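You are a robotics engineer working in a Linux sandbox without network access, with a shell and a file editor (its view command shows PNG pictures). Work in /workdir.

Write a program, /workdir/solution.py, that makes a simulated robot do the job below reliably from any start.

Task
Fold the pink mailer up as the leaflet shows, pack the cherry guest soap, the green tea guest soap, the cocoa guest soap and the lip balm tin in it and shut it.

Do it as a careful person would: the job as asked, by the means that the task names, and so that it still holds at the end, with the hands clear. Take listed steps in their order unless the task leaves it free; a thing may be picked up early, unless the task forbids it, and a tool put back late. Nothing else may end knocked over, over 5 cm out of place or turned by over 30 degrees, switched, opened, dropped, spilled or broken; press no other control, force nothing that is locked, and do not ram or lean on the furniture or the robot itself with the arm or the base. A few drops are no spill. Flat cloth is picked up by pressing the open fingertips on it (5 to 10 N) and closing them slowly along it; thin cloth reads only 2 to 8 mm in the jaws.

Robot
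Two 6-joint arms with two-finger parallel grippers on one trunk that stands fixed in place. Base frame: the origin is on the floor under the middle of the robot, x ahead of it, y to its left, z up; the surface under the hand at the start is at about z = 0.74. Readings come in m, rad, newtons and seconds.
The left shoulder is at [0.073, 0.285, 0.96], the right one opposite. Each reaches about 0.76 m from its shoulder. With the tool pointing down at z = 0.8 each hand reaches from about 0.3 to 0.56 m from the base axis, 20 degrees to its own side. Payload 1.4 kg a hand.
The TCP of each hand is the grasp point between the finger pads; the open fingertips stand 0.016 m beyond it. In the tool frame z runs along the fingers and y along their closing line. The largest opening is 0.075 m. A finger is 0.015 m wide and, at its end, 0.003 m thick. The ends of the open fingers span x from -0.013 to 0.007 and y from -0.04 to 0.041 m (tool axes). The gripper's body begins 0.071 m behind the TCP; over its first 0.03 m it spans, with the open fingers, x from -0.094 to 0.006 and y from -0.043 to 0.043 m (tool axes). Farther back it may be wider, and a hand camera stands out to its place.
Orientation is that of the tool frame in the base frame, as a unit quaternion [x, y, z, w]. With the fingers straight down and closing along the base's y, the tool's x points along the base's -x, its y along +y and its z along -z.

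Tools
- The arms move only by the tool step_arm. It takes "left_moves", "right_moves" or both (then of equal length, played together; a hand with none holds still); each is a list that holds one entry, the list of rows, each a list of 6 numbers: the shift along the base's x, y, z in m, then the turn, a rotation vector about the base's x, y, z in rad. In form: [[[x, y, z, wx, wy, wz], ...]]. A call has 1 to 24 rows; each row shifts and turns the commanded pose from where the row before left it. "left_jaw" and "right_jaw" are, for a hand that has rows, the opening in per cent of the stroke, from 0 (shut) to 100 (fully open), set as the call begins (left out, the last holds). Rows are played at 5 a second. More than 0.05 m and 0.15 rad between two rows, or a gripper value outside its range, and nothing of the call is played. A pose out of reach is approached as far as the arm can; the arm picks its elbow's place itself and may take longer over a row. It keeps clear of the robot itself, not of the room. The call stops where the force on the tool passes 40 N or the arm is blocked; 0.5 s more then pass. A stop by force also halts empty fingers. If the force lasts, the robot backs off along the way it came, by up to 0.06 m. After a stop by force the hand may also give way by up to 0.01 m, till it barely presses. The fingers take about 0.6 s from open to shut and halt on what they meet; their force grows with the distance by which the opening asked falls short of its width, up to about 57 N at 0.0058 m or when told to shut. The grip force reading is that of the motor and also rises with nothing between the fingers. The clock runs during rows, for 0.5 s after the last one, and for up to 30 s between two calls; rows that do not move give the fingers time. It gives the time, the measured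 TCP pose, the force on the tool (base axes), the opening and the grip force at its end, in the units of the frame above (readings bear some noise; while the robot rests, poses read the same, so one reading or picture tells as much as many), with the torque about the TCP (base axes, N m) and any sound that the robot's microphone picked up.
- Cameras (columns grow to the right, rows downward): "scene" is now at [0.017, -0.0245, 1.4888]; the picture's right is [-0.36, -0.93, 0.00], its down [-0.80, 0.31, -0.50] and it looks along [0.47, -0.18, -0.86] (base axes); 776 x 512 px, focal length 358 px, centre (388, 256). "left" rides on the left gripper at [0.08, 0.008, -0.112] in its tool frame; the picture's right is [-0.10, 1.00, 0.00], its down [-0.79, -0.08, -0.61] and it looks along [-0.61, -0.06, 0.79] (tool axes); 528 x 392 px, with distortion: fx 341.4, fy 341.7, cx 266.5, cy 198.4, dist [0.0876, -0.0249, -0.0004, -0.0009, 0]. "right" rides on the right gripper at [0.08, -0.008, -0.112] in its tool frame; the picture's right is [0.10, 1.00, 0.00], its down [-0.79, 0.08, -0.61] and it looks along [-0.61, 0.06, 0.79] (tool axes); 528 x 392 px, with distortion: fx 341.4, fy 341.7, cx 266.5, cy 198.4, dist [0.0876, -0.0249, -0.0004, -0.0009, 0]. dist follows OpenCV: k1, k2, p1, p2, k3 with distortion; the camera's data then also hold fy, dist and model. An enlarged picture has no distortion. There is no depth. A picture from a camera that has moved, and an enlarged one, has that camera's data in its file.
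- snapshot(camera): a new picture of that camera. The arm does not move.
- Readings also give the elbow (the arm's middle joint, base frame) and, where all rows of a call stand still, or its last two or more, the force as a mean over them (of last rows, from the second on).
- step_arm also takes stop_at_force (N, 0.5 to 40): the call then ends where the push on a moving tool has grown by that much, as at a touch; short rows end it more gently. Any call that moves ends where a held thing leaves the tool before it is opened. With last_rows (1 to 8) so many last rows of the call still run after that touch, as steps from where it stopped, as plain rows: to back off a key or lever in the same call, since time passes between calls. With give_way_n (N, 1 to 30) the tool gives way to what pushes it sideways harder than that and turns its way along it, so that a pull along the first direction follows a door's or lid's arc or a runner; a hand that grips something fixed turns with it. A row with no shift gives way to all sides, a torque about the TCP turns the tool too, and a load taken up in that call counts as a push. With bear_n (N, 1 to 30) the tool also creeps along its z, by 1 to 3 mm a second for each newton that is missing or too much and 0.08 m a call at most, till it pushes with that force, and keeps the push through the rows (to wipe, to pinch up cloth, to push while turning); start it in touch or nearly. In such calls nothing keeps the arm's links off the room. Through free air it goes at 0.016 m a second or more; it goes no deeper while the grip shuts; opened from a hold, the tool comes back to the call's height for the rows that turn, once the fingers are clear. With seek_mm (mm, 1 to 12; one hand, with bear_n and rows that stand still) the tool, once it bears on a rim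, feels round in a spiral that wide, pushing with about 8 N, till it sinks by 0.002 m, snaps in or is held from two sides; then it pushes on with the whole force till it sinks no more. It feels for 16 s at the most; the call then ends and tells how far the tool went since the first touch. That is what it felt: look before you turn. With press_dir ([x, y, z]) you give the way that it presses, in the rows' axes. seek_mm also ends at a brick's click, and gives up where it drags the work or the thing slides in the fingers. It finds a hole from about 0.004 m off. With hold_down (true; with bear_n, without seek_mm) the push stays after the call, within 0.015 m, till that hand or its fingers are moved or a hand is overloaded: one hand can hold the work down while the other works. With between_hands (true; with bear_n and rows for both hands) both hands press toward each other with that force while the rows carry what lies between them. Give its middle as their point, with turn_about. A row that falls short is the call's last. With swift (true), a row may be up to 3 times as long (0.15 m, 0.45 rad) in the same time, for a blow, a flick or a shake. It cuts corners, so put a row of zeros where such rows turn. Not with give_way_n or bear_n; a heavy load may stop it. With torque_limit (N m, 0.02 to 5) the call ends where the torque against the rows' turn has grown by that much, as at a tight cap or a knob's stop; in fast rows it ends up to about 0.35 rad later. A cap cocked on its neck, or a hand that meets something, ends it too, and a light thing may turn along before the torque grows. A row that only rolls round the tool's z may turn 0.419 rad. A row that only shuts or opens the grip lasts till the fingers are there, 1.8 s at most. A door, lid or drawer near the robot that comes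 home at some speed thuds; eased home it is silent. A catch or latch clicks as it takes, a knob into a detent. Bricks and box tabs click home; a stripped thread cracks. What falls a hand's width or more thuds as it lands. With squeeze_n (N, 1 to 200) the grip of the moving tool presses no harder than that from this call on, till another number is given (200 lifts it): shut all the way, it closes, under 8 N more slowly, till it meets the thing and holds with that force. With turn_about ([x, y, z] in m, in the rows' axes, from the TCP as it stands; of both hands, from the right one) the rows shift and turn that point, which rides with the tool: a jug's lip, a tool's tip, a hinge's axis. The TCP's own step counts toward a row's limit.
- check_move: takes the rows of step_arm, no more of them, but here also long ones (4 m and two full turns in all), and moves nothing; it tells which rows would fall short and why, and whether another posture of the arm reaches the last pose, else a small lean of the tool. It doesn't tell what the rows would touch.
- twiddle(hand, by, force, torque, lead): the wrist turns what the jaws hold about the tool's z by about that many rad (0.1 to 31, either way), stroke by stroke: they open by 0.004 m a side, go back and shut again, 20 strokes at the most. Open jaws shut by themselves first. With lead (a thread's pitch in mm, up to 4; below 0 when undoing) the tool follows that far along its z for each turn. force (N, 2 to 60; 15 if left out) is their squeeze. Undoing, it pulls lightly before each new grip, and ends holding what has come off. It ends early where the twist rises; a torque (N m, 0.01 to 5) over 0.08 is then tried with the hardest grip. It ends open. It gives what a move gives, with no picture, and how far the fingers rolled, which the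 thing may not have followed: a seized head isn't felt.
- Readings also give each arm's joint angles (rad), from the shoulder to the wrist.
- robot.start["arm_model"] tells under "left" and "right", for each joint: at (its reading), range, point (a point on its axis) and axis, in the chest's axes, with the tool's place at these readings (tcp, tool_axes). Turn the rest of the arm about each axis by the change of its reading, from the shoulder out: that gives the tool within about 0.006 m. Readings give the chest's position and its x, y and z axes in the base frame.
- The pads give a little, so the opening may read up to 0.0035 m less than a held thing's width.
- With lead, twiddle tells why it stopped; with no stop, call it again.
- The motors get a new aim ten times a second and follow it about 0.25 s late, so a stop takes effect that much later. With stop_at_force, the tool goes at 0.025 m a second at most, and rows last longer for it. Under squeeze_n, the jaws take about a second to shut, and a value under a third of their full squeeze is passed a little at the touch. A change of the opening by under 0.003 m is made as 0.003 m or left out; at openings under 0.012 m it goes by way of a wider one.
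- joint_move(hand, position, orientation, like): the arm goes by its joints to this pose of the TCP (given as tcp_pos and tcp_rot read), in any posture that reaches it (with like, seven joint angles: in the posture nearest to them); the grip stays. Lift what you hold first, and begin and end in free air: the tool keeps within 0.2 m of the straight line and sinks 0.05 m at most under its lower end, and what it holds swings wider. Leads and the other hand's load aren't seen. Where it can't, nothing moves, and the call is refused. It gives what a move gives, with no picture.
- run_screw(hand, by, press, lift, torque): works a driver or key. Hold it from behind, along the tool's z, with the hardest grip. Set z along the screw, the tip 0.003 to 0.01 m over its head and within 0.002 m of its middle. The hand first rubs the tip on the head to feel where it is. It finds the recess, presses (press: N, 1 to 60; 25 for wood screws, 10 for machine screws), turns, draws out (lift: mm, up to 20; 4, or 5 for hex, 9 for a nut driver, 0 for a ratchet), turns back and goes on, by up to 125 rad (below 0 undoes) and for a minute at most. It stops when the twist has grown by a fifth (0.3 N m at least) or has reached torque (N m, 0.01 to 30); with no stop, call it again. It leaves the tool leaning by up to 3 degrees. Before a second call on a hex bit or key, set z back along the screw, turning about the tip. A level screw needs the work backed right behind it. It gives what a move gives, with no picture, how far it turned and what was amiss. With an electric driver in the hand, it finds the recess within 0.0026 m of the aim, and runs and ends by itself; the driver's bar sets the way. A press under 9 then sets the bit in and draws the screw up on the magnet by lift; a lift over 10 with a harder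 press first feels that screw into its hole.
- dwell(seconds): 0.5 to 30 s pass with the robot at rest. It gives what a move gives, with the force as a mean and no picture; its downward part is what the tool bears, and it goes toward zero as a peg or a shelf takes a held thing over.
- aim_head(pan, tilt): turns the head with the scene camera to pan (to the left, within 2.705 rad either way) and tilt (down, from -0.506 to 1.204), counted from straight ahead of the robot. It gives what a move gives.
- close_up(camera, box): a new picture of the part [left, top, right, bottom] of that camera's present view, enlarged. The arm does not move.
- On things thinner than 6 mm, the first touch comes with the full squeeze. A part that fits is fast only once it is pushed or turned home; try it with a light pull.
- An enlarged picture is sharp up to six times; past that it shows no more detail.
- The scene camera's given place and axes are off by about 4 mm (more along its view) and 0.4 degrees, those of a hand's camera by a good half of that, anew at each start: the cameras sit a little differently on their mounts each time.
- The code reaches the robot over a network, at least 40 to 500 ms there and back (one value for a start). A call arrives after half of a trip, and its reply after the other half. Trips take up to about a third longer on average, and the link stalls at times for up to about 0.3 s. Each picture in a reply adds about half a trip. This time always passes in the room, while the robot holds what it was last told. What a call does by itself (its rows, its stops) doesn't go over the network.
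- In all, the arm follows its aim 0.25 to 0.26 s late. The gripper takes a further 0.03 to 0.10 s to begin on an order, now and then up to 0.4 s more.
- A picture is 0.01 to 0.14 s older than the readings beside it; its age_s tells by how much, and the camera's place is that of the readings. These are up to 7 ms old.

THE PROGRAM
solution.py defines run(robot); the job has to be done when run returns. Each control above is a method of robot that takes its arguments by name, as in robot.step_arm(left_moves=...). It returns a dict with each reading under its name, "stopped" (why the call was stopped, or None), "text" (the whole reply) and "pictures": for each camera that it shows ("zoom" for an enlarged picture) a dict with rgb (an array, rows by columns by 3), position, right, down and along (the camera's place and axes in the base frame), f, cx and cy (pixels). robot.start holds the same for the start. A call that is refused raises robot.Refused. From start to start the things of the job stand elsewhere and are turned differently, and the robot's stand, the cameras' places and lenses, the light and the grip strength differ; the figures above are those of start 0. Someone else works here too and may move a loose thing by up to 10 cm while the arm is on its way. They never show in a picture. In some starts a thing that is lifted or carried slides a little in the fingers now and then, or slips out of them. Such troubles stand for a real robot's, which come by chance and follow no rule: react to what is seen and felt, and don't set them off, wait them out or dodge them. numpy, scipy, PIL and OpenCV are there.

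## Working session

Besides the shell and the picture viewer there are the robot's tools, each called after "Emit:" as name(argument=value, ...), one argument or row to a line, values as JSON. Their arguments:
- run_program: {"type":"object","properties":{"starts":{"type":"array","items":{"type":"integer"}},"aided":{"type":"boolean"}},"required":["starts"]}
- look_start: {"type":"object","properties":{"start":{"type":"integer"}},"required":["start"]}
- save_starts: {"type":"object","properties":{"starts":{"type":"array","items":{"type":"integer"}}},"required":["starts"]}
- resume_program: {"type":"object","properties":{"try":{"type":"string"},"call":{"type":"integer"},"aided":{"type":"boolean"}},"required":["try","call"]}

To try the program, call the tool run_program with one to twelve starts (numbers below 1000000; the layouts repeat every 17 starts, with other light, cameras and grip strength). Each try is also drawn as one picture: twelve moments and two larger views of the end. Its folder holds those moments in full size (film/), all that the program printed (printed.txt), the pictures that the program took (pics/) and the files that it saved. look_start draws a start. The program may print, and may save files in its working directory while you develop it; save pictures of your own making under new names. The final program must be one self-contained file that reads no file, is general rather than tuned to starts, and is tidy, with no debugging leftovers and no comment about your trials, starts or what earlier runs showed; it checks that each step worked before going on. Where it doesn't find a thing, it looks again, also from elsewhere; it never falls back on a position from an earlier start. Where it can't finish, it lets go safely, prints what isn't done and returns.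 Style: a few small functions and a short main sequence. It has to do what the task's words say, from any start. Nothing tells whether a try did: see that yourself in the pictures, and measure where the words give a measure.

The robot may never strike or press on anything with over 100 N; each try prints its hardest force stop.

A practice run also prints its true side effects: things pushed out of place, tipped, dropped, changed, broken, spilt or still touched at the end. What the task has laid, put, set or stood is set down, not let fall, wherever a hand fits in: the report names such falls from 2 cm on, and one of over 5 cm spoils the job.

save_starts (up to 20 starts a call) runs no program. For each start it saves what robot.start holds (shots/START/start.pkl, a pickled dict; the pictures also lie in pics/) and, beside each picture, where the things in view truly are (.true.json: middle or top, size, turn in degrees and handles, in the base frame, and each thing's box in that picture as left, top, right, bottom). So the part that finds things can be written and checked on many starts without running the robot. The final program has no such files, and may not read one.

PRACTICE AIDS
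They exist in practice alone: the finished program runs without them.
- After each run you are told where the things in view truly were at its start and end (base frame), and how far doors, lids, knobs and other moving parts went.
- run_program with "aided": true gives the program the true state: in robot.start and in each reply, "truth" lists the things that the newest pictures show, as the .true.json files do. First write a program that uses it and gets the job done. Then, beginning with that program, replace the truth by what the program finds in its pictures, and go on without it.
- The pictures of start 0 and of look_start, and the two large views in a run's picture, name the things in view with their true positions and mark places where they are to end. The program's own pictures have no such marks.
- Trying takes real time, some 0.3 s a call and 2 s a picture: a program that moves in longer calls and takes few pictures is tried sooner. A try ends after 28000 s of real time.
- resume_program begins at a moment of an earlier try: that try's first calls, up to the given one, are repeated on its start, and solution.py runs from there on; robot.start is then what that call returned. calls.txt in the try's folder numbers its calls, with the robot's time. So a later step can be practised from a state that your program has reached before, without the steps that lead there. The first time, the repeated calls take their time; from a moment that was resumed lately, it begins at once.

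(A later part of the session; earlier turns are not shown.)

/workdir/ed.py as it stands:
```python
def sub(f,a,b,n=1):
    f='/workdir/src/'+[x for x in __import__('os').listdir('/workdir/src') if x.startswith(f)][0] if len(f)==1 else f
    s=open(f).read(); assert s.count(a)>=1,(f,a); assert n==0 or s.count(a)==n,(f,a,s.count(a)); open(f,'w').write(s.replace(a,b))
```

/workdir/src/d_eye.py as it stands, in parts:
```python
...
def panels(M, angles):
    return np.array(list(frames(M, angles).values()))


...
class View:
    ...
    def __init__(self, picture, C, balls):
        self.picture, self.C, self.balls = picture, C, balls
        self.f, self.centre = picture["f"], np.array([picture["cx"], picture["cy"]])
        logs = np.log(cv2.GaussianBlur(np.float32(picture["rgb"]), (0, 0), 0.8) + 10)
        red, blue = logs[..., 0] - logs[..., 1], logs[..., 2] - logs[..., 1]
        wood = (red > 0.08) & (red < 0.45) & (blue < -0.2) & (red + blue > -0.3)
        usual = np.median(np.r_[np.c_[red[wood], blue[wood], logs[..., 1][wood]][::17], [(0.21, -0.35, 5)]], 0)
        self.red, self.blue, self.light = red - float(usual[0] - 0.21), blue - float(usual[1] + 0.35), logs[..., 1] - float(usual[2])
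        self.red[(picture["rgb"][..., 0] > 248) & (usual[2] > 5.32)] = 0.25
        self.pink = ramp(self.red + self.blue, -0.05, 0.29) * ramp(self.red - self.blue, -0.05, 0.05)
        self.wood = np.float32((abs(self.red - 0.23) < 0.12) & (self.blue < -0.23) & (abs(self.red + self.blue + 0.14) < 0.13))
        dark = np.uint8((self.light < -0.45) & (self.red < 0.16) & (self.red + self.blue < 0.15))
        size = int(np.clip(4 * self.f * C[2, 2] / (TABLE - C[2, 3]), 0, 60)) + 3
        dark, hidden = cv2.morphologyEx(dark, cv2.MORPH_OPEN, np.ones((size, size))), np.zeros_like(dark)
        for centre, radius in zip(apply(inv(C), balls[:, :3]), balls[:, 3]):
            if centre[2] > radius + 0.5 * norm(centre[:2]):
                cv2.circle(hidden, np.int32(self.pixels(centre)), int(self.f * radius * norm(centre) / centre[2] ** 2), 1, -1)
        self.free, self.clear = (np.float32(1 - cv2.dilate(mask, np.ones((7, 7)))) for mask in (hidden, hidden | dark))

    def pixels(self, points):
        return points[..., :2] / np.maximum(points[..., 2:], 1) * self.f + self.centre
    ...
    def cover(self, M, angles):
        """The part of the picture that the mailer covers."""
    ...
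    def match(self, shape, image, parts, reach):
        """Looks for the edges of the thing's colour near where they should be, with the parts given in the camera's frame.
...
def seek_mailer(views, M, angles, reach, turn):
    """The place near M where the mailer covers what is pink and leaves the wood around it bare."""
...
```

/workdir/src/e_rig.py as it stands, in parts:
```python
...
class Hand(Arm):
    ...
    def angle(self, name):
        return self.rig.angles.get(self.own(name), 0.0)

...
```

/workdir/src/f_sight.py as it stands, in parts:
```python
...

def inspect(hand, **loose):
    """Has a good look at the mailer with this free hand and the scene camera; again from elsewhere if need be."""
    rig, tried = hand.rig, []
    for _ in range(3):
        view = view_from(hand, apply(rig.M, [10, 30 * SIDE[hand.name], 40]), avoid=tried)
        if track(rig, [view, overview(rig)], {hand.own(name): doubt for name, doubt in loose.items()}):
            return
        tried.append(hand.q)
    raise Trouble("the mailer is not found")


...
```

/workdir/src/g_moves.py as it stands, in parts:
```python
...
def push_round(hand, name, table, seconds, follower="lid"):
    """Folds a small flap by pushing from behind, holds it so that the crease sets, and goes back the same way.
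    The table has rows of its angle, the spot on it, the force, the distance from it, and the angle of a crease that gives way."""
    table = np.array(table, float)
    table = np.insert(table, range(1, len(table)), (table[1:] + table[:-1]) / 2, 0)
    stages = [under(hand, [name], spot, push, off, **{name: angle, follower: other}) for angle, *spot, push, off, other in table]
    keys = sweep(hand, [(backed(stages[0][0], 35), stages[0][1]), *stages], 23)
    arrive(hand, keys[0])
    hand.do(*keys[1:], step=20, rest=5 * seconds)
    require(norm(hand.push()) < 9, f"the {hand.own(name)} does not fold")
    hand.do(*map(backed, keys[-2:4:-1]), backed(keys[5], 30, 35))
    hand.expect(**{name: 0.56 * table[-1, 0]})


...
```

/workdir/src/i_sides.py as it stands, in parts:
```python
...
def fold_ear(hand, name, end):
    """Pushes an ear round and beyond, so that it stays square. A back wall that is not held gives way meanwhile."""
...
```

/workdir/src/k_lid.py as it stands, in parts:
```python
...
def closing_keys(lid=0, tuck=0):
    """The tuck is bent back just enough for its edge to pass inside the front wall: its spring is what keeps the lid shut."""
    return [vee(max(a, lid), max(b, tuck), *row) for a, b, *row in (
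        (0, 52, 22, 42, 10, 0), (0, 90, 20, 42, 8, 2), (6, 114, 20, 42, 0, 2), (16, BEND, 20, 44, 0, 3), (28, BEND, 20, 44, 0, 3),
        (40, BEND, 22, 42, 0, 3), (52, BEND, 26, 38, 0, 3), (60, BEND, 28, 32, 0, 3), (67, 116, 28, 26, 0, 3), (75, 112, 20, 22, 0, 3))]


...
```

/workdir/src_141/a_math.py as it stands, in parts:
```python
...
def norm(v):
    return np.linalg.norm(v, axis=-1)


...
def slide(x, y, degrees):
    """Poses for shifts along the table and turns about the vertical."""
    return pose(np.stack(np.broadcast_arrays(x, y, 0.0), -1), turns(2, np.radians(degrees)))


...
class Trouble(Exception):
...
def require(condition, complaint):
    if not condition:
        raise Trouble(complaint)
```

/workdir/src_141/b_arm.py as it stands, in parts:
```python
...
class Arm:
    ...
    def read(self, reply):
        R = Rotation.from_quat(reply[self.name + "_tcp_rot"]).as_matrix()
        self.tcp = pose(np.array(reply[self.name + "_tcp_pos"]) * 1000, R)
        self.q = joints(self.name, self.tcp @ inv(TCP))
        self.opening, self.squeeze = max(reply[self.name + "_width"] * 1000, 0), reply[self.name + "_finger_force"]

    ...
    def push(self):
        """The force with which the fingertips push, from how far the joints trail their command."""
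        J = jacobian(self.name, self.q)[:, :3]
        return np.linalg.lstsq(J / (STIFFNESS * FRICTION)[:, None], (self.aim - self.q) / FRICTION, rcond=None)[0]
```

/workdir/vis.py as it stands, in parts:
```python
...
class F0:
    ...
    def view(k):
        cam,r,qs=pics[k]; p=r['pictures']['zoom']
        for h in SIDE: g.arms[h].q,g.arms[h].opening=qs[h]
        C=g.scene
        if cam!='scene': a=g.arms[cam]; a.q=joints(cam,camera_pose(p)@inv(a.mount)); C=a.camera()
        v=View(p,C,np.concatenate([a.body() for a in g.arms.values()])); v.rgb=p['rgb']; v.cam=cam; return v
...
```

```bash
cd /workdir; cat src/i_sides.py src/j_goods.py
```

```text
FRONT_GRIPS = grid([-100], [30, 45], [-45, -35, -25, -15], [1, -1])
FRONT_GRIPS = pinch(FRONT_GRIPS[:, :2], *FRONT_GRIPS[:, 2:].T)
PROP = key((-35, 100, 65), tilt(0, 54), ZERO, PALM, jaw=50)


def flap_keys():
    """The shut fingers slide in under the side flap, stand its outer wall up, and climb to its inner wall."""
    return [key((u, v, z), tilt(0, pitch, lean), [0, -push, 0]) for u, v, z, pitch, lean, push in (
        (-15, 252, 42, 8, 52, 0), (-15, 195, 32, 8, 52, 0), (-15, 168, 32, 10, 52, 1), (-12, 146, 41, 12, 55, 1.5),
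        (-5, 128, 54, 20, 57, 1.5), (5, 106, 53, 28, 48, 2), (12, 110, 100, 42, 12, 1))]


def straddle(u, v, z, jaw, pitch=50, lean=0, force=ZERO):
    """Fingers on either side of the side wall, the inner fingertip at u, v, z."""
    return key((u, v, z), tilt(0, pitch, lean), force, [0, -jaw / 2, 0], jaw=jaw)


def roll_keys():
    return [straddle(u, v, z, 75, 48, 0, [0, -inward, -down]) for u, v, z, inward, down in (
        (20, 92, 103, 3, 1), (20, 73, 90, 2, 3), (20, 62, 80, 1, 4), (20, 54, 65, 0, 3), (40, 54, 52, 0, 2))]


def close_keys():
    return [straddle(42, v, z, jaw) for v, z, jaw in ((60, 38, 66), (64, 31, 56), (70, 26, 44), (77, 23, 33), (95, 22, 8))]


def prop_jobs(hand):
    return [(hand, PROP), (hand, key((75, 144, 26), tilt(0, 0, 50))), (hand.mate, carry(hand.mate)),
            (hand.mate, key((120, 110, 100), tilt(0, 5, 45)))]


def side_jobs(hand):
    keys = [*flap_keys()[:2], *flap_keys()[3::2], roll_keys()[0], roll_keys()[3], close_keys()[-1]]
    return [(hand, k) for k in keys] + [(hand.mate, k) for k in (carry(hand.mate), tipped(hand.mate))]


def fold_ear(hand, name, end):
    """Pushes an ear round and beyond, so that it stays square. A back wall that is not held gives way meanwhile."""
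    first, back = hand.angle(name), hand.angle("back")
    give = end > 0 and hand.mate.held == "front"
    push_round(hand, name, [(angle, end * (64 + height), 99.8 + out, push, off, back + give * more)
                            for angle, height, out, push, off, more in (
        (first, 26, 44, 0, 9, 0), (first + 20, 25, 44, 2, 0, 5), (max(55, first + 30), 24, 44, 2, 0, 8),
        (max(85, first + 40), 24, 44, 2, 0, 6), (122, 20, 44, 1.5, 0, -3), (156, 18, 42, 1.5, 0, -13))], 3, "back")


def fold_ears(hand):
    for name, end in (("front_ear", -1), ("back_ear", 1)):
        if hand.angle(name) < 79:
            fold_ear(hand, name, end)


def keep_hold(hand):
    """The hand has clamped a side of the box, and holds it from now on."""
    hand.held, hand.grip = "base", hand.place()
    press_down(hand)


def stand_lid(hand):
    """Pushes the lid until the back wall is seen to stand just short of square; returns the key that leads away from it."""
    rig = hand.rig
    inspect(hand, back=10)
    outside, behind, upright, clear = behind_lid(
        hand, 2, ((200, 100), 0, 12, {}), ((215, 92), 0.8, 0, dict(back=85)), ((215, 106), 0, 25, dict(back=86)))
    arrive(hand, outside)
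    hand.do(behind, upright, step=20, rest=1)
    hand.expect(back=84, lid=3)
    for _ in range(6):
        track(rig, [look(rig, hand), overview(rig)], {"back": 5})
        short = 88 - hand.angle("back")
        if abs(short) < 1.3:
            break
        hand.do(upright._replace(T=about([64, 0, 0], rot(-Y, short)) @ hand.place(), force=ZERO), keep=1, step=6, rest=1)
    return clear


def prop_walls(hand):
    """Holds front and back wall square with one hand: its palm keeps the front ear down, and its fingers clamp the back ear
    while the other hand pushes the lid upright."""
    mate = hand.mate
    arrive(hand, backed(PROP, up=70))
    hand.do(backed(PROP, up=10), step=20)
    hand.do(backed(PROP, up=4), keep=1, step=8)
    hand.bear(PROP._replace(force=-14 * Z), step=8, turn=0.05)
    hand.go(jaw=5.5, rest=3)
    mate.withdraw(jaw=30, back=55)
    clear = stand_lid(mate)
    hand.go(jaw=0, rest=4, squeeze_n=200)
    mate.do(clear)
    hand.expect(lid=1, front=90, back_ear=90, front_ear=90)
    inspect(mate, back=8)
    require(1 < hand.opening < 5 and 84 < hand.angle("back") < 91, "the walls do not stand square")
    keep_hold(hand)


def raise_flap(hand):
    """The other hand tips the box so that the fingers get under the side flap."""
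    mate, (outside, beneath, *keys) = hand.mate, flap_keys()
    arrive(hand, backed(outside, up=15))
    mate.bear(tipped(mate))
    hand.do(outside, beneath)
    press_down(mate, step=15)
    for k in keys:
        hand.do(k, step=15)
    hand.do(straddle(12, 111, 102, 75, 45, 5), jaw=75)
    hand.expect(outer=84, top=3, inner=3)
    track(hand.rig, [look(hand.rig, hand), overview(hand.rig)], {hand.own("outer"): 25})
    require(hand.angle("outer") > 60, f"the {hand.name} flap does not come up")


def regain_flap(hand):
    """Pushes a side that was rolled before, and has sprung back, up again with the outer finger."""
    outside, upright = (straddle(20, v, z, 75, 48, 30) for v, z in ((95, 88), (48, 85)))
    arrive(hand, backed(outside, up=40))
    hand.do(outside, upright, step=12)


def roll_over(hand, keys):
    """Rolls the inner wall over the ears and down, and brings the fingers together round the double wall."""
    for k in keys:
        hand.do(k, keep=0.6 * (k.T[2, 3] < 70), step=10)
    require(hand.place()[2, 3] < 70, f"the {hand.name} inner wall does not roll over")
    hand.expect(outer=52, top=55, inner=57)
    *keys, last = close_keys()
    for k in keys:
        hand.do(k, keep=1, jaw=k.jaw, step=8)
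    hand.do(last, keep=0.5, jaw=last.jaw, step=6, rest=4, squeeze_n=200)


def squeeze_wall(hand):
    """Waits until the fingers have drawn the tabs over the floor to their slots."""
    for _ in range(5):
        if hand.opening > 11:
            hand.go(hand.q, rest=5)
    require(8.2 < hand.opening < 11, f"the {hand.name} wall does not close")


def lock(hand):
    """The palm presses on the top of the lightly squeezed wall until its tabs hook, and then, with open fingers, clicks them home."""
    rig, jaw = hand.rig, 8
    squeeze_wall(hand)
    rest = hand.posture(about(hand.place()[:3, 3], rot(Y, -2)) @ hand.place())

    def press(down, up, **options):
        lever = np.cross(hand.tip()[:3, :3] @ -PALM, up * Z)
        hand.go(hand.leaning(rest, (up - down) * Z, PALM, lever, 0.24), step=4, turn=0.03, **options)

    for count in range(4):
        if count:
            hand.go(jaw=jaw, rest=5)
            squeeze_wall(hand)
        jaw = np.clip(jaw + (hand.squeeze - 10) / 12, 7, 10)
        for load in ((15, 3), (25, 6), (35, 10), (42, 15), (35, 10), (10, 0)):
            if "click" not in rig.heard:
                press(*load, rest=4)
        press(24, 0, jaw=15, rest=4)
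        hand.go(rest)
        if "click" in rig.heard:
            break
    hand.locked = True
    hand.expect(outer=90, top=88, inner=92, front_ear=90, back_ear=90, front=88, back=88)


def clamp_side(hand):
    hand.go(jaw=0, rest=2, squeeze_n=200)
    require(7 < hand.opening < 11, f"the {hand.name} hand does not hold its wall")
    keep_hold(hand)


def take_side(hand):
    k = straddle(42, 82, 24, 34)
    arrive(hand, backed(k, up=75))
    hand.do(k, keep=0.5, step=15)
    clamp_side(hand)


def fold_side(hand):
    """Folds one side while the other hand holds the box; then this hand holds it."""
    hold_box(hand.mate, side_jobs)
    hand.rig.heard = ""
    if hand.angle("top") < 25:
        fold_ears(hand)
        raise_flap(hand)
        roll_over(hand, roll_keys())
    else:
        regain_flap(hand)
        roll_over(hand, roll_keys()[3:])
    lock(hand)
    clamp_side(hand)
    let_go(hand.mate)


# The goods: their place on the box's floor, and their colour and its spread as red, blue and light of a view.
TIN = "lip balm tin"
SLOTS = {"cherry soap": (29, 44), "green tea soap": (-21, 10), "cocoa soap": (29, -44), TIN: (-22, -52)}
COLOURS = {"cherry soap": [(0.47, 0.14, -0.1), (0.11, 0.15, 0.8)], "green tea soap": [(-0.14, -0.51, 0.1), (0.25, 0.25, 0.9)],
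           "cocoa soap": [(0.34, -0.21, -0.6), (0.13, 0.1, 0.55)], TIN: [(0.85, 0.3, -0.75), (0.4, 0.28, 0.75)]}
BAND = [(0.06, -0.05, 0.3), (0.14, 0.14, 0.65)]
BOARD, THICK = 8, 18
PLAN = grid(np.arange(150, 800, 2.5), np.arange(-750, 750, 2.5), [TABLE + THICK]).reshape(260, 600, 3)
PATCH = 2.5 * grid(np.arange(-20, 21), np.arange(-20, 21), [0]).reshape(41, 41, 3)


def likeness(view, colour):
    d = sum(((image - middle) / spread) ** 2 for image, middle, spread in zip((view.red, view.blue, view.light), *colour))
    return 1 / (1 + d * d)


def average(image, *zones):
    """For each place, a sum of the image's means over zones around it, each given with its factor."""
    return cv2.filter2D(image, -1, np.float32(sum(factor * zone / zone.sum() for factor, zone in zones)))


def soap_scores(own, band, yaw):
    """How much each place, seen from above, is like the middle of a soap with its white band."""
    u, v, _ = abs(PATCH @ rot(Z, yaw)).transpose(2, 0, 1)
    r = np.maximum(u - 31, v - 21)
    ring, ends, middle = ramp(r, 2, 5) * (r < 11), ramp(r, 1.2, -1.2) * ramp(u, 12, 15), ramp(r, 1.2, -1.2) * ramp(u, 15, 12)
    scores = average(own, (1, ends), (-1, ring)), average(band, (1, middle), (-0.7, ring), (-0.5, ends))
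    return np.minimum(*scores) + 0.3 * np.maximum(*scores)


def tin_scores(own, white):
    """The same for the tin: a red disc within a bright rim."""
    r = norm(PATCH)
    rings = np.array([[average(white, (1, ramp(norm(PATCH - rot(Z, a) @ X * radius), 2.6, 0))) for a in range(0, 360, 30)]
                      for radius in (17.5, 13, 23)])
    rim = ramp(rings[0] - rings[1:].max(0), 0, 0.25).mean(0)
    return np.maximum(average(own, (1, ramp(r, 17, 15)), (-2, ramp(r, 18, 21) * (r < 27))), 0) + 1.2 * rim - 0.2


def spot(name, views, level):
    """Where the pictures show this thing best, if it lies so high above the table: the middle of its underside, and a score."""
    sums = np.zeros((3, *PLAN.shape[:2]), np.float32)
    for view in views:
        points = apply(inv(view.C), PLAN + level * Z)
        weight = view.sample(view.free, points) * (points[..., 2] > 60) * (view.f * (view.C[2, 3] - TABLE) / norm(points) ** 2) ** 2
        white = view.light - view.red if name == TIN else likeness(view, BAND)
        sums += weight * [view.sample(image, points) for image in (likeness(view, COLOURS[name]), white, view.free)]
    images, yaws = sums[:2] / (sums[2] + 0.01), [0] if name == TIN else range(0, 180, 6)
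    scores = np.array([tin_scores(*images) if name == TIN else soap_scores(*images, yaw) for yaw in yaws])
    k, i, j = np.unravel_index(scores.argmax(), scores.shape)
    return pose(PLAN[i, j] + (level - THICK) * Z, rot(Z, yaws[k])), scores.max()


def in_box(rig, T):
    return (abs((inv(rig.M) @ T)[:2, 3]) < [55, 88]).all()


def sight(rig, name, view):
    """Notes the thing's place if the view shows it: on its board, on the bare table or in the box."""
    T, score = spot(name, [view], BOARD)
    around = apply(inv(view.C) @ T, [[rot(Z, a) @ [37, 0, -4] for a in range(0, 360, 20)]])
    level = CARD if in_box(rig, T) else 0 if view.sample(view.wood, around).mean() > 0.4 else BOARD
    if level != BOARD:
        T, score = spot(name, [view], level)
    if score > 0.42:
        rig.goods[name] = T
    return score > 0.42


def find(rig, name):
    """Looks for the thing where it was seen last, then all over the table."""
    last, tried = rig.goods[name][:3, 3], []
    for target in (last, last, *sorted(grid([330, 480], [-440, -220, 0, 220, 440], [TABLE]), key=lambda p: norm(p - last))):
        hand = rig.hands["left" if target[1] > rig.M[1, 3] / 2 else "right"]
        if sight(rig, name, view_from(hand, target, avoid=tried)):
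            return
        tried = [hand.q]
    raise Trouble(f"the {name} is not found")


def pack_keys(hand, name):
    """Keys to hover before the thing, take it, lift it, hold it over its slot and lay it there; and their cost.
    The jaws close across a soap, and in the box from front to back."""
    rig = hand.rig
    yaw, pitch, way, lean = np.radians(grid(range(0, 360, 20 if name == TIN else 180), range(-20, 41, 5), (-90, 90), range(0, 25, 6)).T)
    grip = pose(5 * Z, turns(1, -pitch) @ DOWN)
    taken = Key(hand.local(rig.goods[name] @ pose(ZERO, turns(2, yaw)) @ grip), ZERO, ZERO, ZERO, 70, {})
    slot = pose([*SLOTS[name], CARD] + np.outer(18 * np.sin(lean), Z), turns(1, -lean) @ turns(2, way))
    laid = Key(hand.local(rig.M @ slot @ grip), ZERO, ZERO, ZERO, 42, {})
    cost = 4 * lean + abs(pitch - 0.1) + 0.3 * norm(hand.posture(backed(taken, 55).T) - hand.q)
    return hand.choose([backed(taken, 55), taken, backed(taken, up=85), backed(laid, up=90), laid], cost, mates=())[::2]


def pick(hand, name, width):
    """Takes and lifts the thing after a close look; returns the key that lays it in its slot as it is held."""
    for attempt in range(4):
        hover, taken, lifted, _, laid = pack_keys(hand, name)[0]
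        if attempt and norm((hand.posture(hover.T) - hand.aim) * WEIGHTS) < 0.4:
            break
        hand.travel(hand.posture(hover.T), hover.jaw)
        require(attempt < 3 and sight(hand.rig, name, look(hand.rig, hand)), f"the {name} is not where it was")
    hand.do(backed(taken, 24), keep=0.5, step=20)
    hand.do(taken, keep=1, step=10)
    hand.go(jaw=0, rest=5, squeeze_n=15)
    require(abs(hand.opening - width) < 3.5, f"the {name} is not gripped")
    laid = laid._replace(T=laid.T @ pose((inv(taken.T) @ hand.place())[:3, 3] * [1, 0, 1]), jaw=None)
    hand.fetched = hand.command(lifted), hand.command(taken)
    hand.do(lifted, keep=1)
    return laid


def pack(rig, name):
    hand, width = min(rig.hands.values(), key=lambda hand: pack_keys(hand, name)[1]), 37 if name == TIN else 41.5
    laid = pick(hand, name, width)
    arrive(hand, backed(laid, up=90))
    for up, keep in ((35, 0.5), (10, 1)):
        require(abs(hand.opening - width) < 5, f"the {name} has slipped out")
        hand.do(backed(laid, up=up), keep=keep, step=20)
    hand.do(laid._replace(force=-2 * Z), keep=1, step=5)
    hand.go(jaw=width + 9, rest=2)
    hand.fetched, rig.goods[name] = None, rig.M @ pose([*SLOTS[name], CARD])
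    hand.do(backed(laid, 35), backed(laid, 35, 70), keep=0.7)
    hand.idle = True
    if not sight(rig, name, look(rig, hand)):
        find(rig, name)
    require(in_box(rig, rig.goods[name]), f"the {name} is not in the box")


def put_back(hand):
    """Sets what the hand still carries down where it was taken."""
    above, down = hand.fetched
    if hand.opening > 30:
        hand.travel(above)
        hand.go(down, step=12)
    hand.fetched = None


def pack_goods(rig):
    for name in SLOTS:
        if name not in rig.packed:
            find(rig, name)
            if not in_box(rig, rig.goods[name]):
                pack(rig, name)
            rig.packed.append(name)
```

```bash
cd /workdir; cat src/k_lid.py src/z_main.py; cat t8.py; cat mocksum.sh; cat sum.sh
```

```text
TUCK_GRIPS = grid([283], [-25, 0, 25], range(170, 241, 10), [1, -1])
TUCK_GRIPS = pinch(TUCK_GRIPS[:, :2], *TUCK_GRIPS[:, 2:].T)
TUCK_FOLD = [dict(tuck=tuck, lid=lid) for tuck, lid in ((8, 0), (35, 2), (60, 3), (85, 3))]


def hold_tuck(hand, states):
    """Takes the tuck from above and presses the box down through the upright lid."""
    if hand.held != "tuck":
        take(hand, "tuck", TUCK_GRIPS, states)
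    hand.bear(carry(hand, -9 * Z, **states[0]))
    hand.expect(**states[0])


def fold_wing(hand):
    """Overfolds a wing so far that it stays just short of square, and will rub on the side wall."""
    for last in (142, 151, 160):
        first = hand.angle("wing")
        push_round(hand, "wing", [(angle, 189, 91.4 + out, push, off, 0) for angle, out, push, off in (
            (first, 44, 0, 10), (first + 22, 44, 2.5, 0), (max(55, first + 30), 44, 2.5, 0), (max(88, first + 40), 44, 2.5, 0),
            (122, 42, 2, 0), (last, 40, 2, 0))], 4)
        inspect(hand, wing=20)
        if hand.angle("wing") > 77:
            return
    raise Trouble(f"the {hand.name} wing does not stay in")


def fold_tuck(hand):
    """Bends the tuck forward and holds it so that its crease sets."""
    hand.bearing = None
    hand.do(*[carry(hand, [1.5, 0, -6], -130 * Y, 32 * Z, **state) for state in TUCK_FOLD[1:]], step=20, rest=12)
    hand.do(carry(hand, tuck=50, lid=0), step=20)
    hand.expect(tuck=50, lid=0)
    let_go(hand)


def vee(lid, tuck, pitch, along, more, down):
    """One finger behind the lid and one on the tuck, this far along it: they squeeze the two to a wedge and carry it."""
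    def way(angle):
        return rot(-Y, angle) @ Z

    top, out = np.array([64, 0, 64.8]) + 123.7 * way(lid), along * way(lid + tuck) + 1.5 * way(lid + tuck - 90)
    across = way(90 + pitch)
    jaw = max((out @ way(lid + 90) + 1.5) / (across @ way(lid + 90)), out @ across + 1.5) + more
    return key(top + out - across * jaw / 2, tilt(-90, pitch), [-0.3 * down * (lid > 5), 0, -down], jaw=jaw, lid=lid, tuck=tuck)


BEND = 120


def closing_keys(lid=0, tuck=0):
    """The tuck is bent back just enough for its edge to pass inside the front wall: its spring is what keeps the lid shut."""
    return [vee(max(a, lid), max(b, tuck), *row) for a, b, *row in (
        (0, 52, 22, 42, 10, 0), (0, 90, 20, 42, 8, 2), (6, 114, 20, 42, 0, 2), (16, BEND, 20, 44, 0, 3), (28, BEND, 20, 44, 0, 3),
        (40, BEND, 22, 42, 0, 3), (52, BEND, 26, 38, 0, 3), (60, BEND, 28, 32, 0, 3), (67, 116, 28, 26, 0, 3), (75, 112, 20, 22, 0, 3))]


def pressing_keys():
    return [key((u, 0, z), tilt(-90, 8), -down * Z, 30 * Y, jaw=60, lid=85, tuck=92)
            for u, z, down in ((-30, 95, 0), (-36, 80, 3), (-36, 66, 6), (-36, 66, 14))]


def shut_lid(hand):
    """Leads the lid down, unless the tuck is in already, and holds it shut while its crease sets."""
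    lid = hand.angle("lid")
    keys = (closing_keys(lid, hand.angle("tuck")) if lid < 70 else []) + pressing_keys()
    arrive(hand, backed(keys[0], 22)._replace(jaw=42))
    for k in keys:
        hand.do(k, jaw=k.jaw, step=12, rest=35 if k is keys[-1] else 1, squeeze_n=200)
    hand.expect(lid=88, tuck=90, wing=90)
    hand.mate.expect(wing=90)
    hand.withdraw(up=70)
    inspect(hand, lid=20)
    require(hand.angle("lid") > 84, "the lid does not stay shut")


def lid_cost(hand):
    return worry(np.min([hand.room(hand.posture(k.T), k.jaw, mates=()) for k in closing_keys()], 0))


def end_jobs(closer):
    """What both hands do at the folded box, and what this one does to shut it."""
    def at_tuck(hand, state, v, heading):
        return hand, Key(hand.panel("tuck", **state) @ pinch((283, v), heading, -1), ZERO, ZERO, ZERO, 3, {})

    return [(hand, key((29, 44, z), tilt(-90, 20, 0))) for hand in (closer, closer.mate) for z in (8, 100)] + \
           [at_tuck(closer, state, 0, 195) for state in TUCK_FOLD[::3]] + [at_tuck(closer.mate, TUCK_FOLD[0], 25, 225)] + \
           [(closer, k) for k in closing_keys()[::4]]


def close_box(rig):
    closer = min(rig.hands.values(), key=lid_cost)
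    for hand in (closer, closer.mate):
        if hand.angle("wing") < 75 and hand.angle("lid") < 30:
            if hand.held:
                let_go(hand)
            hand.park()
            hold_tuck(hand.mate, TUCK_FOLD if hand.mate is closer else TUCK_FOLD[:1])
            fold_wing(hand)
    if closer.mate.held:
        let_go(closer.mate)
    closer.mate.park()
    if closer.angle("tuck") < 35 and closer.angle("lid") < 30:
        hold_tuck(closer, TUCK_FOLD)
        fold_tuck(closer)
    shut_lid(closer)


def find_things(rig):
    views = survey(rig)
    rig.goods = {name: spot(name, views, BOARD)[0] for name in SLOTS}


def hold_front(rig):
    """Gets a hand to hold the front wall: from above if it stands, else by prying it off the table."""
    if rig.angles.get("front", 0) > 38:
        hand = min(rig.hands.values(), key=lambda hand: worry(hand.room(hand.posture(held_key(hand).T), 3, mates=())))
        take(hand, "front", FRONT_GRIPS, ({}, dict(front=90)))
    else:
        hand = lay_out(rig)
        take_front_wall(hand)
        break_back_crease(hand)
    return hand


def stand_walls(rig):
    hand = next((hand for hand in rig.hands.values() if hand.held), None) or hold_front(rig)
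    if hand.angle("back") < 55:
        raise_back_wall(hand.mate)
    raise_front_wall(hand)
    hold_box(hand, prop_jobs, back=10)
    fold_ears(hand.mate)
    prop_walls(hand.mate)


def set_box(hand):
    """Slides the folded box to where it is packed and shut best, lets go and sees that it holds together."""
    rig = hand.rig
    places = [best_place(rig, [*end_jobs(closer), (hand, carry(hand))], together=False) for closer in rig.hands.values()]
    hand.mate.park()
    shift(hand, min(places, key=lambda place: place[1])[0])
    let_go(hand)
    inspect(hand, left_outer=12, right_outer=12)
    for hand in rig.hands.values():
        if hand.angle("outer") < 78:
            hand.locked = False
            hand.expect(top=55, inner=57)
    require(hand.locked and hand.mate.locked, "a side wall has come open")


def fold_box(rig):
    hands = list(rig.hands.values())
    if not any(hand.locked or hand.held == "base" for hand in hands):
        stand_walls(rig)
    for hand in sorted(hands, key=lambda hand: bool(hand.held)):
        if not hand.locked:
            if not hand.mate.held:
                take_side(hand.mate)
            if hand.held:
                let_go(hand)
            fold_side(hand)
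    for hand in hands:
        if hand.held:
            set_box(hand)


def clear_hands(rig, keep_hold):
    """Brings the hands to rest; but one that holds the box well may go on holding it."""
    for hand in sorted(rig.hands.values(), key=lambda hand: bool(hand.held)):
        try:
            if hand.fetched:
                put_back(hand)
            if hand.held:
                press_down(hand, step=15)
            if not (keep_hold and hand.held and 0.8 < hand.opening < 12):
                if not hand.idle:
                    let_go(hand)
                hand.park()
        except Trouble as trouble:
            print(f"The {hand.name} hand is not clear: {trouble}.")


def take_stock(rig):
    """Looks at how the mailer stands now, with every crease in doubt that is neither held nor locked."""
    loose = {"back": 25, "lid": 25, "tuck": 25, "left_wing": 25, "right_wing": 25}
    for hand in rig.hands.values():
        if not hand.locked:
            loose.update({hand.own(name): 30 for name in ("outer", "front_ear", "back_ear")})
    if any(hand.locked or hand.held == "base" for hand in rig.hands.values()):
        del loose["back"]
    elif not any(hand.held for hand in rig.hands.values()):
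        loose = {"front": 30, **loose}
    rig.angles.update(lift=0, swing=0, roll=0)
    inspect(next(hand for hand in rig.hands.values() if not hand.held), **loose)


def attempt(rig, step):
    """Tries a step until it has worked, each time from what is seen anew. Tells whether it has."""
    for count in range(5):
        try:
            if count and rig.goods:
                take_stock(rig)
            step(rig)
            return True
        except (Trouble, ValueError, IndexError, cv2.error) as trouble:
            print(f"Trouble: {trouble}.")
            clear_hands(rig, keep_hold=count < 3)
    return False


def run(robot):
    rig = Rig(robot)
    steps = [(find_things, "finding the mailer"), (fold_box, "folding it"), (pack_goods, "packing it"), (close_box, "shutting it")]
    while steps and attempt(rig, steps[0][0]):
        steps.pop(0)
    clear_hands(rig, keep_hold=False)
    print("Not done: " + ", ".join(what for _, what in steps) + "." if steps else "The mailer is folded, packed and shut.")
import pickle,numpy as np,collections
A=np.arange(-20,125,4.); D=pickle.load(open('t7.pkl','rb'))
def kind(d): return (d[2].replace('left_','').replace('right_',''),d[1][:-2] if d[1][-2]==' ' else d[1].strip())
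def ev(beta,cw,show=False):
    r=collections.defaultdict(list)
    for d in D:
        f,s,c=d[4].T; sc=(f-beta*s)+c*cw if beta is not None else c
        sc=np.convolve(np.pad(sc,1,'edge'),[.25,.5,.25],'valid')
        e=A[sc.argmax()]-d[3]; r[kind(d)].append(abs(e)>14)
        if show and abs(e)>14 and kind(d)[1]!='fold_ear': print(d[0],d[1],d[2],d[3],A[sc.argmax()],round(sc.max()-sc[abs(A-d[3])<9].max(),1))
    return r
ks=sorted({kind(d) for d in D}); print(ks)
for beta,cw in ((None,1),(.3,0),(.5,0),(.7,0),(.3,.01),(.5,.01),(.7,.01),(.5,.003),(.5,.03)):
    r=ev(beta,cw); print(beta,cw,*[f'{sum(r[k])}/{len(r[k])}' for k in ks])
ev(.5,.01,True)
python3 mock.py "$@" 2>&1 | python3 -c "
import sys,re
out=[]
for l in sys.stdin:
    if l.startswith('#####'): print(' '.join(out)); out=[l.strip()[6:]+':']; drags=0
    elif 'place' in l:
        m=re.search(r'place (.) (\[.*?\]) -> (\[.*?\]) (\S+)',l); out.append(f'{m[1]}{float(m[4]):.0f}')
    elif '!' in l: out.append(re.sub(r'\s+',' ',l.strip())[2:70])
    elif 'FAILED' in l or 'Error' in l or 'File' in l: out.append(l.strip()[:200])
    elif ' sim ' in l: out.append(l.split()[1]+'s')
print(' '.join(out))
"
# summary of a run number: stops, failures and last lines
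for d in runs/$1_start*; do echo "## $d: $(grep -c . $d/log.txt) lines, $(grep '^===' $d/log.txt | tail -1)"; grep -E 'STOP|FAIL|CHECK|RETRY' $d/log.txt | grep -v 'left the tool' | cut -c1-${2:-200}; done
```

```bash
cd /workdir; cat t7.py; cat ed.py; cat mock.py | head -80; cat tend.py
```

```text
exec(open('/workdir/dev.py').read())
A=np.arange(-20,125,4.); out=[]
fs=sorted(glob.glob('runs/14[12]_start*/track*.pkl'))
for f in fs:
    before,M,ang,seen,mt,gauge,loose,vs=pickle.load(open(f,'rb'))
    if not mt or abs(xyy(M)-mt[:3]-gauge).max()>6 or seen.get('back',0)<40: continue
    log=open(f[:f.rindex('/')]+'/log.txt').read(); n=int(f[-7:-4]); stage=[m[2] for m in re.finditer(r'=== (\d+) (\w+ ?[lr]?)',log) if int(m[1])<n][-1]
    names=[]
    if stage[:-2] in ('fold_ear','raise_flap','prop_walls') and not loose: names=[('left' if stage[-1]=='l' else 'right')+k for k in ('_front_ear','_back_ear')]
    if stage[:-2]=='fold_wing' and loose: names=list(loose)
    if stage[:-2]=='shut_lid' or stage[:10]=='take_stock': names=['lid','tuck','left_wing','right_wing']
    if not names: continue
    vs=[View(*v) for v in vs]
    weights=[(2*v.pink-1)*v.clear*(norm(v.C[:3,3]-M[:3,3])/v.f)**2 for v in vs]
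    for name in names:
        rows=[]
        for a in A:
            an={**ang,name:a}
            if name=='lid': an={**ang,**{k:seen[k] for k in ('tuck','left_wing','right_wing')},name:a}
            elif len(names)==4: an={**ang,**{k:seen[k] for k in names},name:a}
            p=panels(M,an)
            r=[v.match(MAILER,v.pink,inv(v.C)@p,2) for v in vs]
            rows.append((sum(len(x[0]) for x in r),sum(x[2] for x in r),sum((v.cover(M,an)*w).sum() for v,w in zip(vs,weights))))
        out.append((f[5:-4].replace('/track',':'),stage,name,seen[name],np.array(rows)))
pickle.dump(out,open('t7.pkl','wb')); print(len(out))
def sub(f,a,b,n=1):
    f='/workdir/src/'+[x for x in __import__('os').listdir('/workdir/src') if x.startswith(f)][0] if len(f)==1 else f
    s=open(f).read(); assert s.count(a)>=1,(f,a); assert n==0 or s.count(a)==n,(f,a,s.count(a)); open(f,'w').write(s.replace(a,b))
exec(open('/workdir/dev.py').read())
from lay import L
class Mock:
    class Refused(Exception): pass
    def __init__(s,n):
        s.start=pickle.load(open(f'/workdir/shots/{n}/start.pkl','rb')); s.r=dict(s.start); s.r['stopped']=None
        s.T={h:pose(s.r[h+'_tcp_pos'],Rotation.from_quat(s.r[h+'_tcp_rot']).as_matrix()) for h in SIDE}
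    def step_arm(s,**kw):
        r=s.r=dict(s.r); k=3 if kw.get('swift') else 1; assert len({len(kw[h+'_moves'][0]) for h in SIDE if h+'_moves' in kw})==1
        for h in SIDE:
            if h+'_moves' not in kw: continue
            rows=np.array(kw[h+'_moves'][0]); assert len(rows)<=24 and norm(rows[:,:3]).max()<.05*k and norm(rows[:,3:]).max()<.15*k,rows
            for w in rows: s.T[h]=pose(s.T[h][:3,3]+w[:3],spin(w[3:])@s.T[h][:3,:3])
            r[h+'_tcp_pos']=s.T[h][:3,3]; r[h+'_tcp_rot']=Rotation.from_matrix(s.T[h][:3,:3]).as_quat()
            if h+'_jaw' in kw: r[h+'_width']=max(kw[h+'_jaw']*.00075,.009 if 'lock' in caller() or 'roll' in caller() or 'clamp' in caller() else .039 if 'pick' in caller() else .002)
        r['clock']+=len(rows)*.2+.8; r['heard']='click' if 'lock' in caller() else None; return r
def world(n):
    os.makedirs('/tmp/off',exist_ok=True); os.chdir('/tmp/off')
    rig=Rig(Spy(Mock(n))); T=L[n]; t=T['pink mailer']; rig.M=pose([*np.array(t['centre'][:2])*1e3,740],rot(Z,t['yaw']+90))
    g=rig.ground; g.seen[:]=1; g.bare[:]=1; C=g.CELLS
    edge=MAILER.edges(panels(rig.M,{}))[0][:,0].min()-30; g.bare[:,C[...,0]<edge]=0
    for a,b in (('cherry guest soap','green tea guest soap'),('cocoa guest soap','lip balm tin')):
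        if a in T and b in T:
            B=pose((np.array(T[a]['centre'])+T[b]['centre'])*500,rot(Z,T[a]['yaw']+90)); p=apply(inv(B),C); g.bare[0][(abs(p[...,0])<103)&(abs(p[...,1])<43)]=0
    g.bare[:,(C[...,0]>rig.M[0,3]+300)&(C[...,1]>rig.M[1,3]+230)]=0; g.settle()
    rig.goods={k.replace(' guest',''):pose([*np.array(v['centre'][:2])*1e3,748],rot(Z,v['yaw']+YAW)) for k,v in T.items() if k.replace(' guest','') in SLOTS}
    for k in SLOTS: rig.goods.setdefault(k,pose([400,-400 if SLOTS[k][1]<0 or k==TIN else 400,748]))
    return rig
YAW=90
sight=lambda *a:True
look=lambda *a,**k:None
def track(rig,v,loose={}):
    rig.reply['clock']+=.8
    if 'stand_lid' in caller() and loose.get('back')==5: rig.angles['back']=88
    return True
_lean=Arm.leaning
def leaning(s,q,*a,**k):
    r=_lean(s,q,*a,**k)
    if q.ndim>1: return r
    if (r<LOW).any() or (r>HIGH).any(): P('   ! leaned out of range',caller(),np.degrees(np.minimum(r-LOW,HIGH-r)))
    return q
Arm.leaning=leaning
def send(s,aims,**kw):
    r=_send(s,aims,**kw)
    for h,path in aims.items():
        m=h.room(np.array(path),h.opening).min(0)
        if (m<[3,8,3,2,10]).any(): P('   ! tight',h.name,caller(),iv(m))
    return r
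Rig.send=send
def mark(rig,name): pass
if __name__=='__main__':
    quiet=len(sys.argv)>3
    if quiet: Hand.choose=_choose; sweep=_sweep
    for n in map(int,sys.argv[1:]):
        rig=world(n); P('#####',n); t0=time.time()
        try:
            for h in rig.hands.values(): h.park()
            for step in MOCK if 'MOCK' in globals() else (fold_box,pack_goods,close_box): step(rig)
        except Trouble as e: P('FAILED',e,' '.join(f.name for f in traceback.extract_tb(e.__traceback__)))
        P(f'   sim {rig.reply["clock"]:.0f} cpu {time.time()-t0:.1f}')
exec(open('/workdir/mock.py').read().split("if __name__")[0])
import io
for n in map(int,sys.argv[1:]):
    rig=world(n); D.log=io.StringIO()
    rig.M=pose([rig.M[0,3]*.3+280,rig.M[1,3],740])
    rig.angles=dict(front=88,back=88)
    for g in rig.hands.values(): g.expect(outer=90,top=88,inner=92,front_ear=90,back_ear=90); g.locked=True; g.park()
    try:
        take_side(rig.hands['right']); fold_box(rig); pack_goods(rig); close_box(rig)
    except Trouble as e: P('FAILED',e)
    o=[]
    for l in D.log.getvalue().split('\n'):
        if 'place' in l: o.append(re.sub(r'.*place (.) .*-> (\[.*?\]) (\S+).*',r'\1\2\3',l))
        elif 'pick/pack' in l or 'take' in l and 'choose' in l:
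            t=re.sub(r'.*choose (.) \S+ (\S+) (\S+) (.*)',r'\1\2\4',l); o=o[:-1] if 'pick' in l and o[-1][0]=='p' else o; o.append(('p' if 'pick' in l and o[-1][0]!='q' and D.log.getvalue()[:D.log.getvalue().index(l)].count('pick/pack')%2==0 else '')+(t if float(t[1:t.index('[')])>8 else t[:t.index('[')]))
        elif 'sweep' in l: o.append(l[l.index('['):])
        elif '!' in l or 'FAIL' in l: o.append(l.strip())
    sys.stdout.write(f'{n}: '+' '.join(o)+'\n')
```

```bash
cd /workdir; rm -rf src_142; cp -r src src_142; python3 - <<'E'
from ed import sub
# 1 lid
sub('k','BEND = 120\n\n\n','')
sub('k','''        (0, 52, 22, 42, 10, 0), (0, 90, 20, 42, 8, 2), (6, 114, 20, 42, 0, 2), (16, BEND, 20, 44, 0, 3), (28, BEND, 20, 44, 0, 3),
        (40, BEND, 22, 42, 0, 3), (52, BEND, 26, 38, 0, 3), (60, BEND, 28, 32, 0, 3), (67, 116, 28, 26, 0, 3), (75, 112, 20, 22, 0, 3))]''',
'''        (0, 52, 18, 42, 14, 0), (0, 90, 16, 42, 18, 2), (3, 118, 14, 44, 18, 4), (7, 122, 16, 44, 8, 3), (16, 124, 20, 44, 0, 3),
        (28, 124, 20, 44, 0, 3), (40, 124, 22, 42, 0, 3), (52, 124, 26, 38, 0, 3), (60, 124, 28, 32, 0, 3), (67, 116, 28, 26, 0, 3),
        (75, 112, 20, 22, 0, 3))]''')
sub('k','closing_keys()[::4]]','closing_keys()[::3]]')
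# 2 track
s=open('src/f_sight.py').read()
a=s.index('def track('); b=s.index('def inspect(')
s=s[:a]+'''def pink_area(views, M, angles):
    """How much more of pink than of other colours the mailer would cover in the pictures, in square mm."""
    return sum((v.cover(M, angles) * v.pinkness).sum() * (norm(v.C[:3, 3] - M[:3, 3]) / v.f) ** 2 for v in views)


def likely_angle(views, M, angles, name, doubt):
    """The angle of a crease near the expected one at which the mailer covers most pink."""
    return angles.get(name, 0) + doubt * max(np.linspace(-2, 2, 21), key=lambda k: pink_area(
        views, M, {**angles, name: angles.get(name, 0) + k * doubt}) - 80 * k * k)


def sharpest_angle(views, M, angles, name):
    """The angle in a crease's whole range at which most edges show; the present one unless another is clearly better."""
    def score(angle):
        state = {**angles, name: angle}
        found = [view.match(MAILER, view.pink, inv(view.C) @ panels(M, state), 2) for view in views]
        return sum(len(k) - 0.3 * seen for k, _, seen in found) + 0.01 * pink_area(views, M, state) + 8 * (angle == angles[name])

    return max([angles[name], *range(-10, 130 if name == "tuck" else 96, 4)], key=score)


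def adjust(views, M, angles, loose):
    """Fits the mailer's place and all its angles to the edges: how many points fit, their share, the place and the angles."""
    names = list(PANELS)[1:]
    first = np.array([angles.get(name, 0.0) for name in names])
    spread = [6 if name in loose else 2.5 if abs(angle) > 5 else 0.7 for name, angle in zip(names, first)]
    x, _, count, share = fit(MAILER, views, [view.pink for view in views],
                             lambda x: panels(M @ slide(*x[:3]), dict(zip(names, first + x[3:]))),
                             [8, 8, 3, *spread], (14, 9, 6, 4, 3, 3))
    return count, share, M @ slide(*x[:3]), dict(zip(names, first + x[3:]))


def track(rig, views, loose={}):
    """Brings the mailer's place and angles up to date; loose names creases that may be far off, and by how much."""
    tries = []
    for wide in (False, True):
        M, angles = seek_mailer(views, rig.M, rig.angles, 125, 30)[0] if wide else rig.M, dict(rig.angles)
        for name, doubt in loose.items():
            angles[name] = likely_angle(views, M, angles, name, doubt)
        *quality, M, angles = adjust(views, M, angles, loose)
        for name in [name for name, doubt in loose.items() if doubt >= 20]:
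            if (angle := sharpest_angle(views, M, angles, name)) != angles[name]:
                *quality, M, angles = adjust(views, M, {**angles, name: angle}, loose)
        tries.append((*quality, M, angles))
        if quality[1] > 0.6:
            break
    count, share, M, angles = max(tries, key=lambda t: t[0])
    found = share > 0.35 and count * share > 22
    if found:
        rig.M, rig.angles = M, angles
    return found


'''+s[b:]
open('src/f_sight.py','w').write(s)
sub('d','''for mask in (hidden, hidden | dark))
''','''for mask in (hidden, hidden | dark))
        self.pinkness = (2 * self.pink - 1) * self.clear
''')
# 3 ears
sub('g','''    require(norm(hand.push()) < 9, f"the {hand.own(name)} does not fold")\n''','')
sub('i','''    for name, end in (("front_ear", -1), ("back_ear", 1)):
        if hand.angle(name) < 79:
            fold_ear(hand, name, end)
''','''    for least in (79, 68, 68):
        ears = [(name, end) for name, end in (("front_ear", -1), ("back_ear", 1)) if hand.angle(name) < least]
        if not ears:
            return
        for name, end in ears:
            fold_ear(hand, name, end)
        inspect(hand, front_ear=20, back_ear=20)
    raise Trouble(f"the {hand.name} ears do not stay in")
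''')
E
grep -n "lock\b\|Lo\b" runs/142_start11/log.txt | head -60
```

```text
139:=== 205 lock left t=291 real=756
140:206 lock/press l[43 100 22]P[-1 2 -4]w9.0/12 
141:207 lock/press l[42 101 21]P[-1 2 -7]w9.0/12 
142:208 lock/press l[41 102 19]P[-0 3 -9]w9.0/13 
143:209 lock/press l[40 104 18]P[-0 3 -8]w9.0/13 li=112 lt=68
144:210 lock/press l[41 103 18]P[-0 3 -9]w9.0/13 
145:211 lock/press l[44 101 23]P[-1 1 -4]w9.0/13 li=111 lt=69
146:212 lock/press l[39 101 17]P[-1 3 -12]w15.1/0 li=103
148:213 fold_side/lock l[46 100 25]P[-1 1 1]w15.3/1 
149:214 fold_side/lock l[46 101 25]P[-1 0 1]w8.5/37 li=111
150:215 lock/press l[44 101 23]P[-1 2 -5]w8.5/36 
151:216 lock/press l[43 101 21]P[-1 2 -7]w8.5/36 
152:217 lock/press l[41 103 19]P[-0 3 -9]w8.5/36 
154:218 lock/press l[41 103 19]P[0 3 -9]w8.5/36 
155:219 lock/press l[41 103 19]P[-0 3 -10]w8.5/36 
157:220 lock/press l[44 101 23]P[-1 1 -5]w8.5/36 
158:221 lock/press l[39 101 17]P[-0 2 -12]w14.7/0 li=103 lt=71
160:222 fold_side/lock l[46 100 25]P[-1 1 1]w14.7/1 
161:223 fold_side/lock l[46 101 25]P[-1 0 1]w10.2/4 lfe=90 li=110 lt=69
162:224 lock/press l[46 101 25]P[0 0 0]w9.8/2  STOP stopped in row 4 (left hand): the held thing left the tool; the commanded pose is now the measured one
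163:225 lock/press l[44 101 23]P[-0 1 -5]w9.7/1 
164:226 lock/press l[43 102 21]P[-0 2 -8]w9.7/1 li=108 lt=72
165:227 lock/press l[41 103 18]P[0 3 -11]w9.7/2 li=100 lt=80 [click, click]
167:228 lock/press l[40 101 17]P[-0 2 -13]w14.6/0 li=98
169:229 fold_side/lock l[47 100 24]P[-2 1 1]w14.6/0 
203:=== 263 lock right t=396 real=1080
204:264 lock/press r[45 98 25]P[-1 1 -5]w9.1/12 
205:265 lock/press r[43 98 21]P[0 1 -10]w9.2/13 rt=80 ri=100 [click, click]
207:266 lock/press r[36 99 13]P[-1 1 -12]w15.3/0 rt=91 ri=90
209:267 fold_side/lock r[43 100 22]P[-0 0 1]w15.3/0 
```

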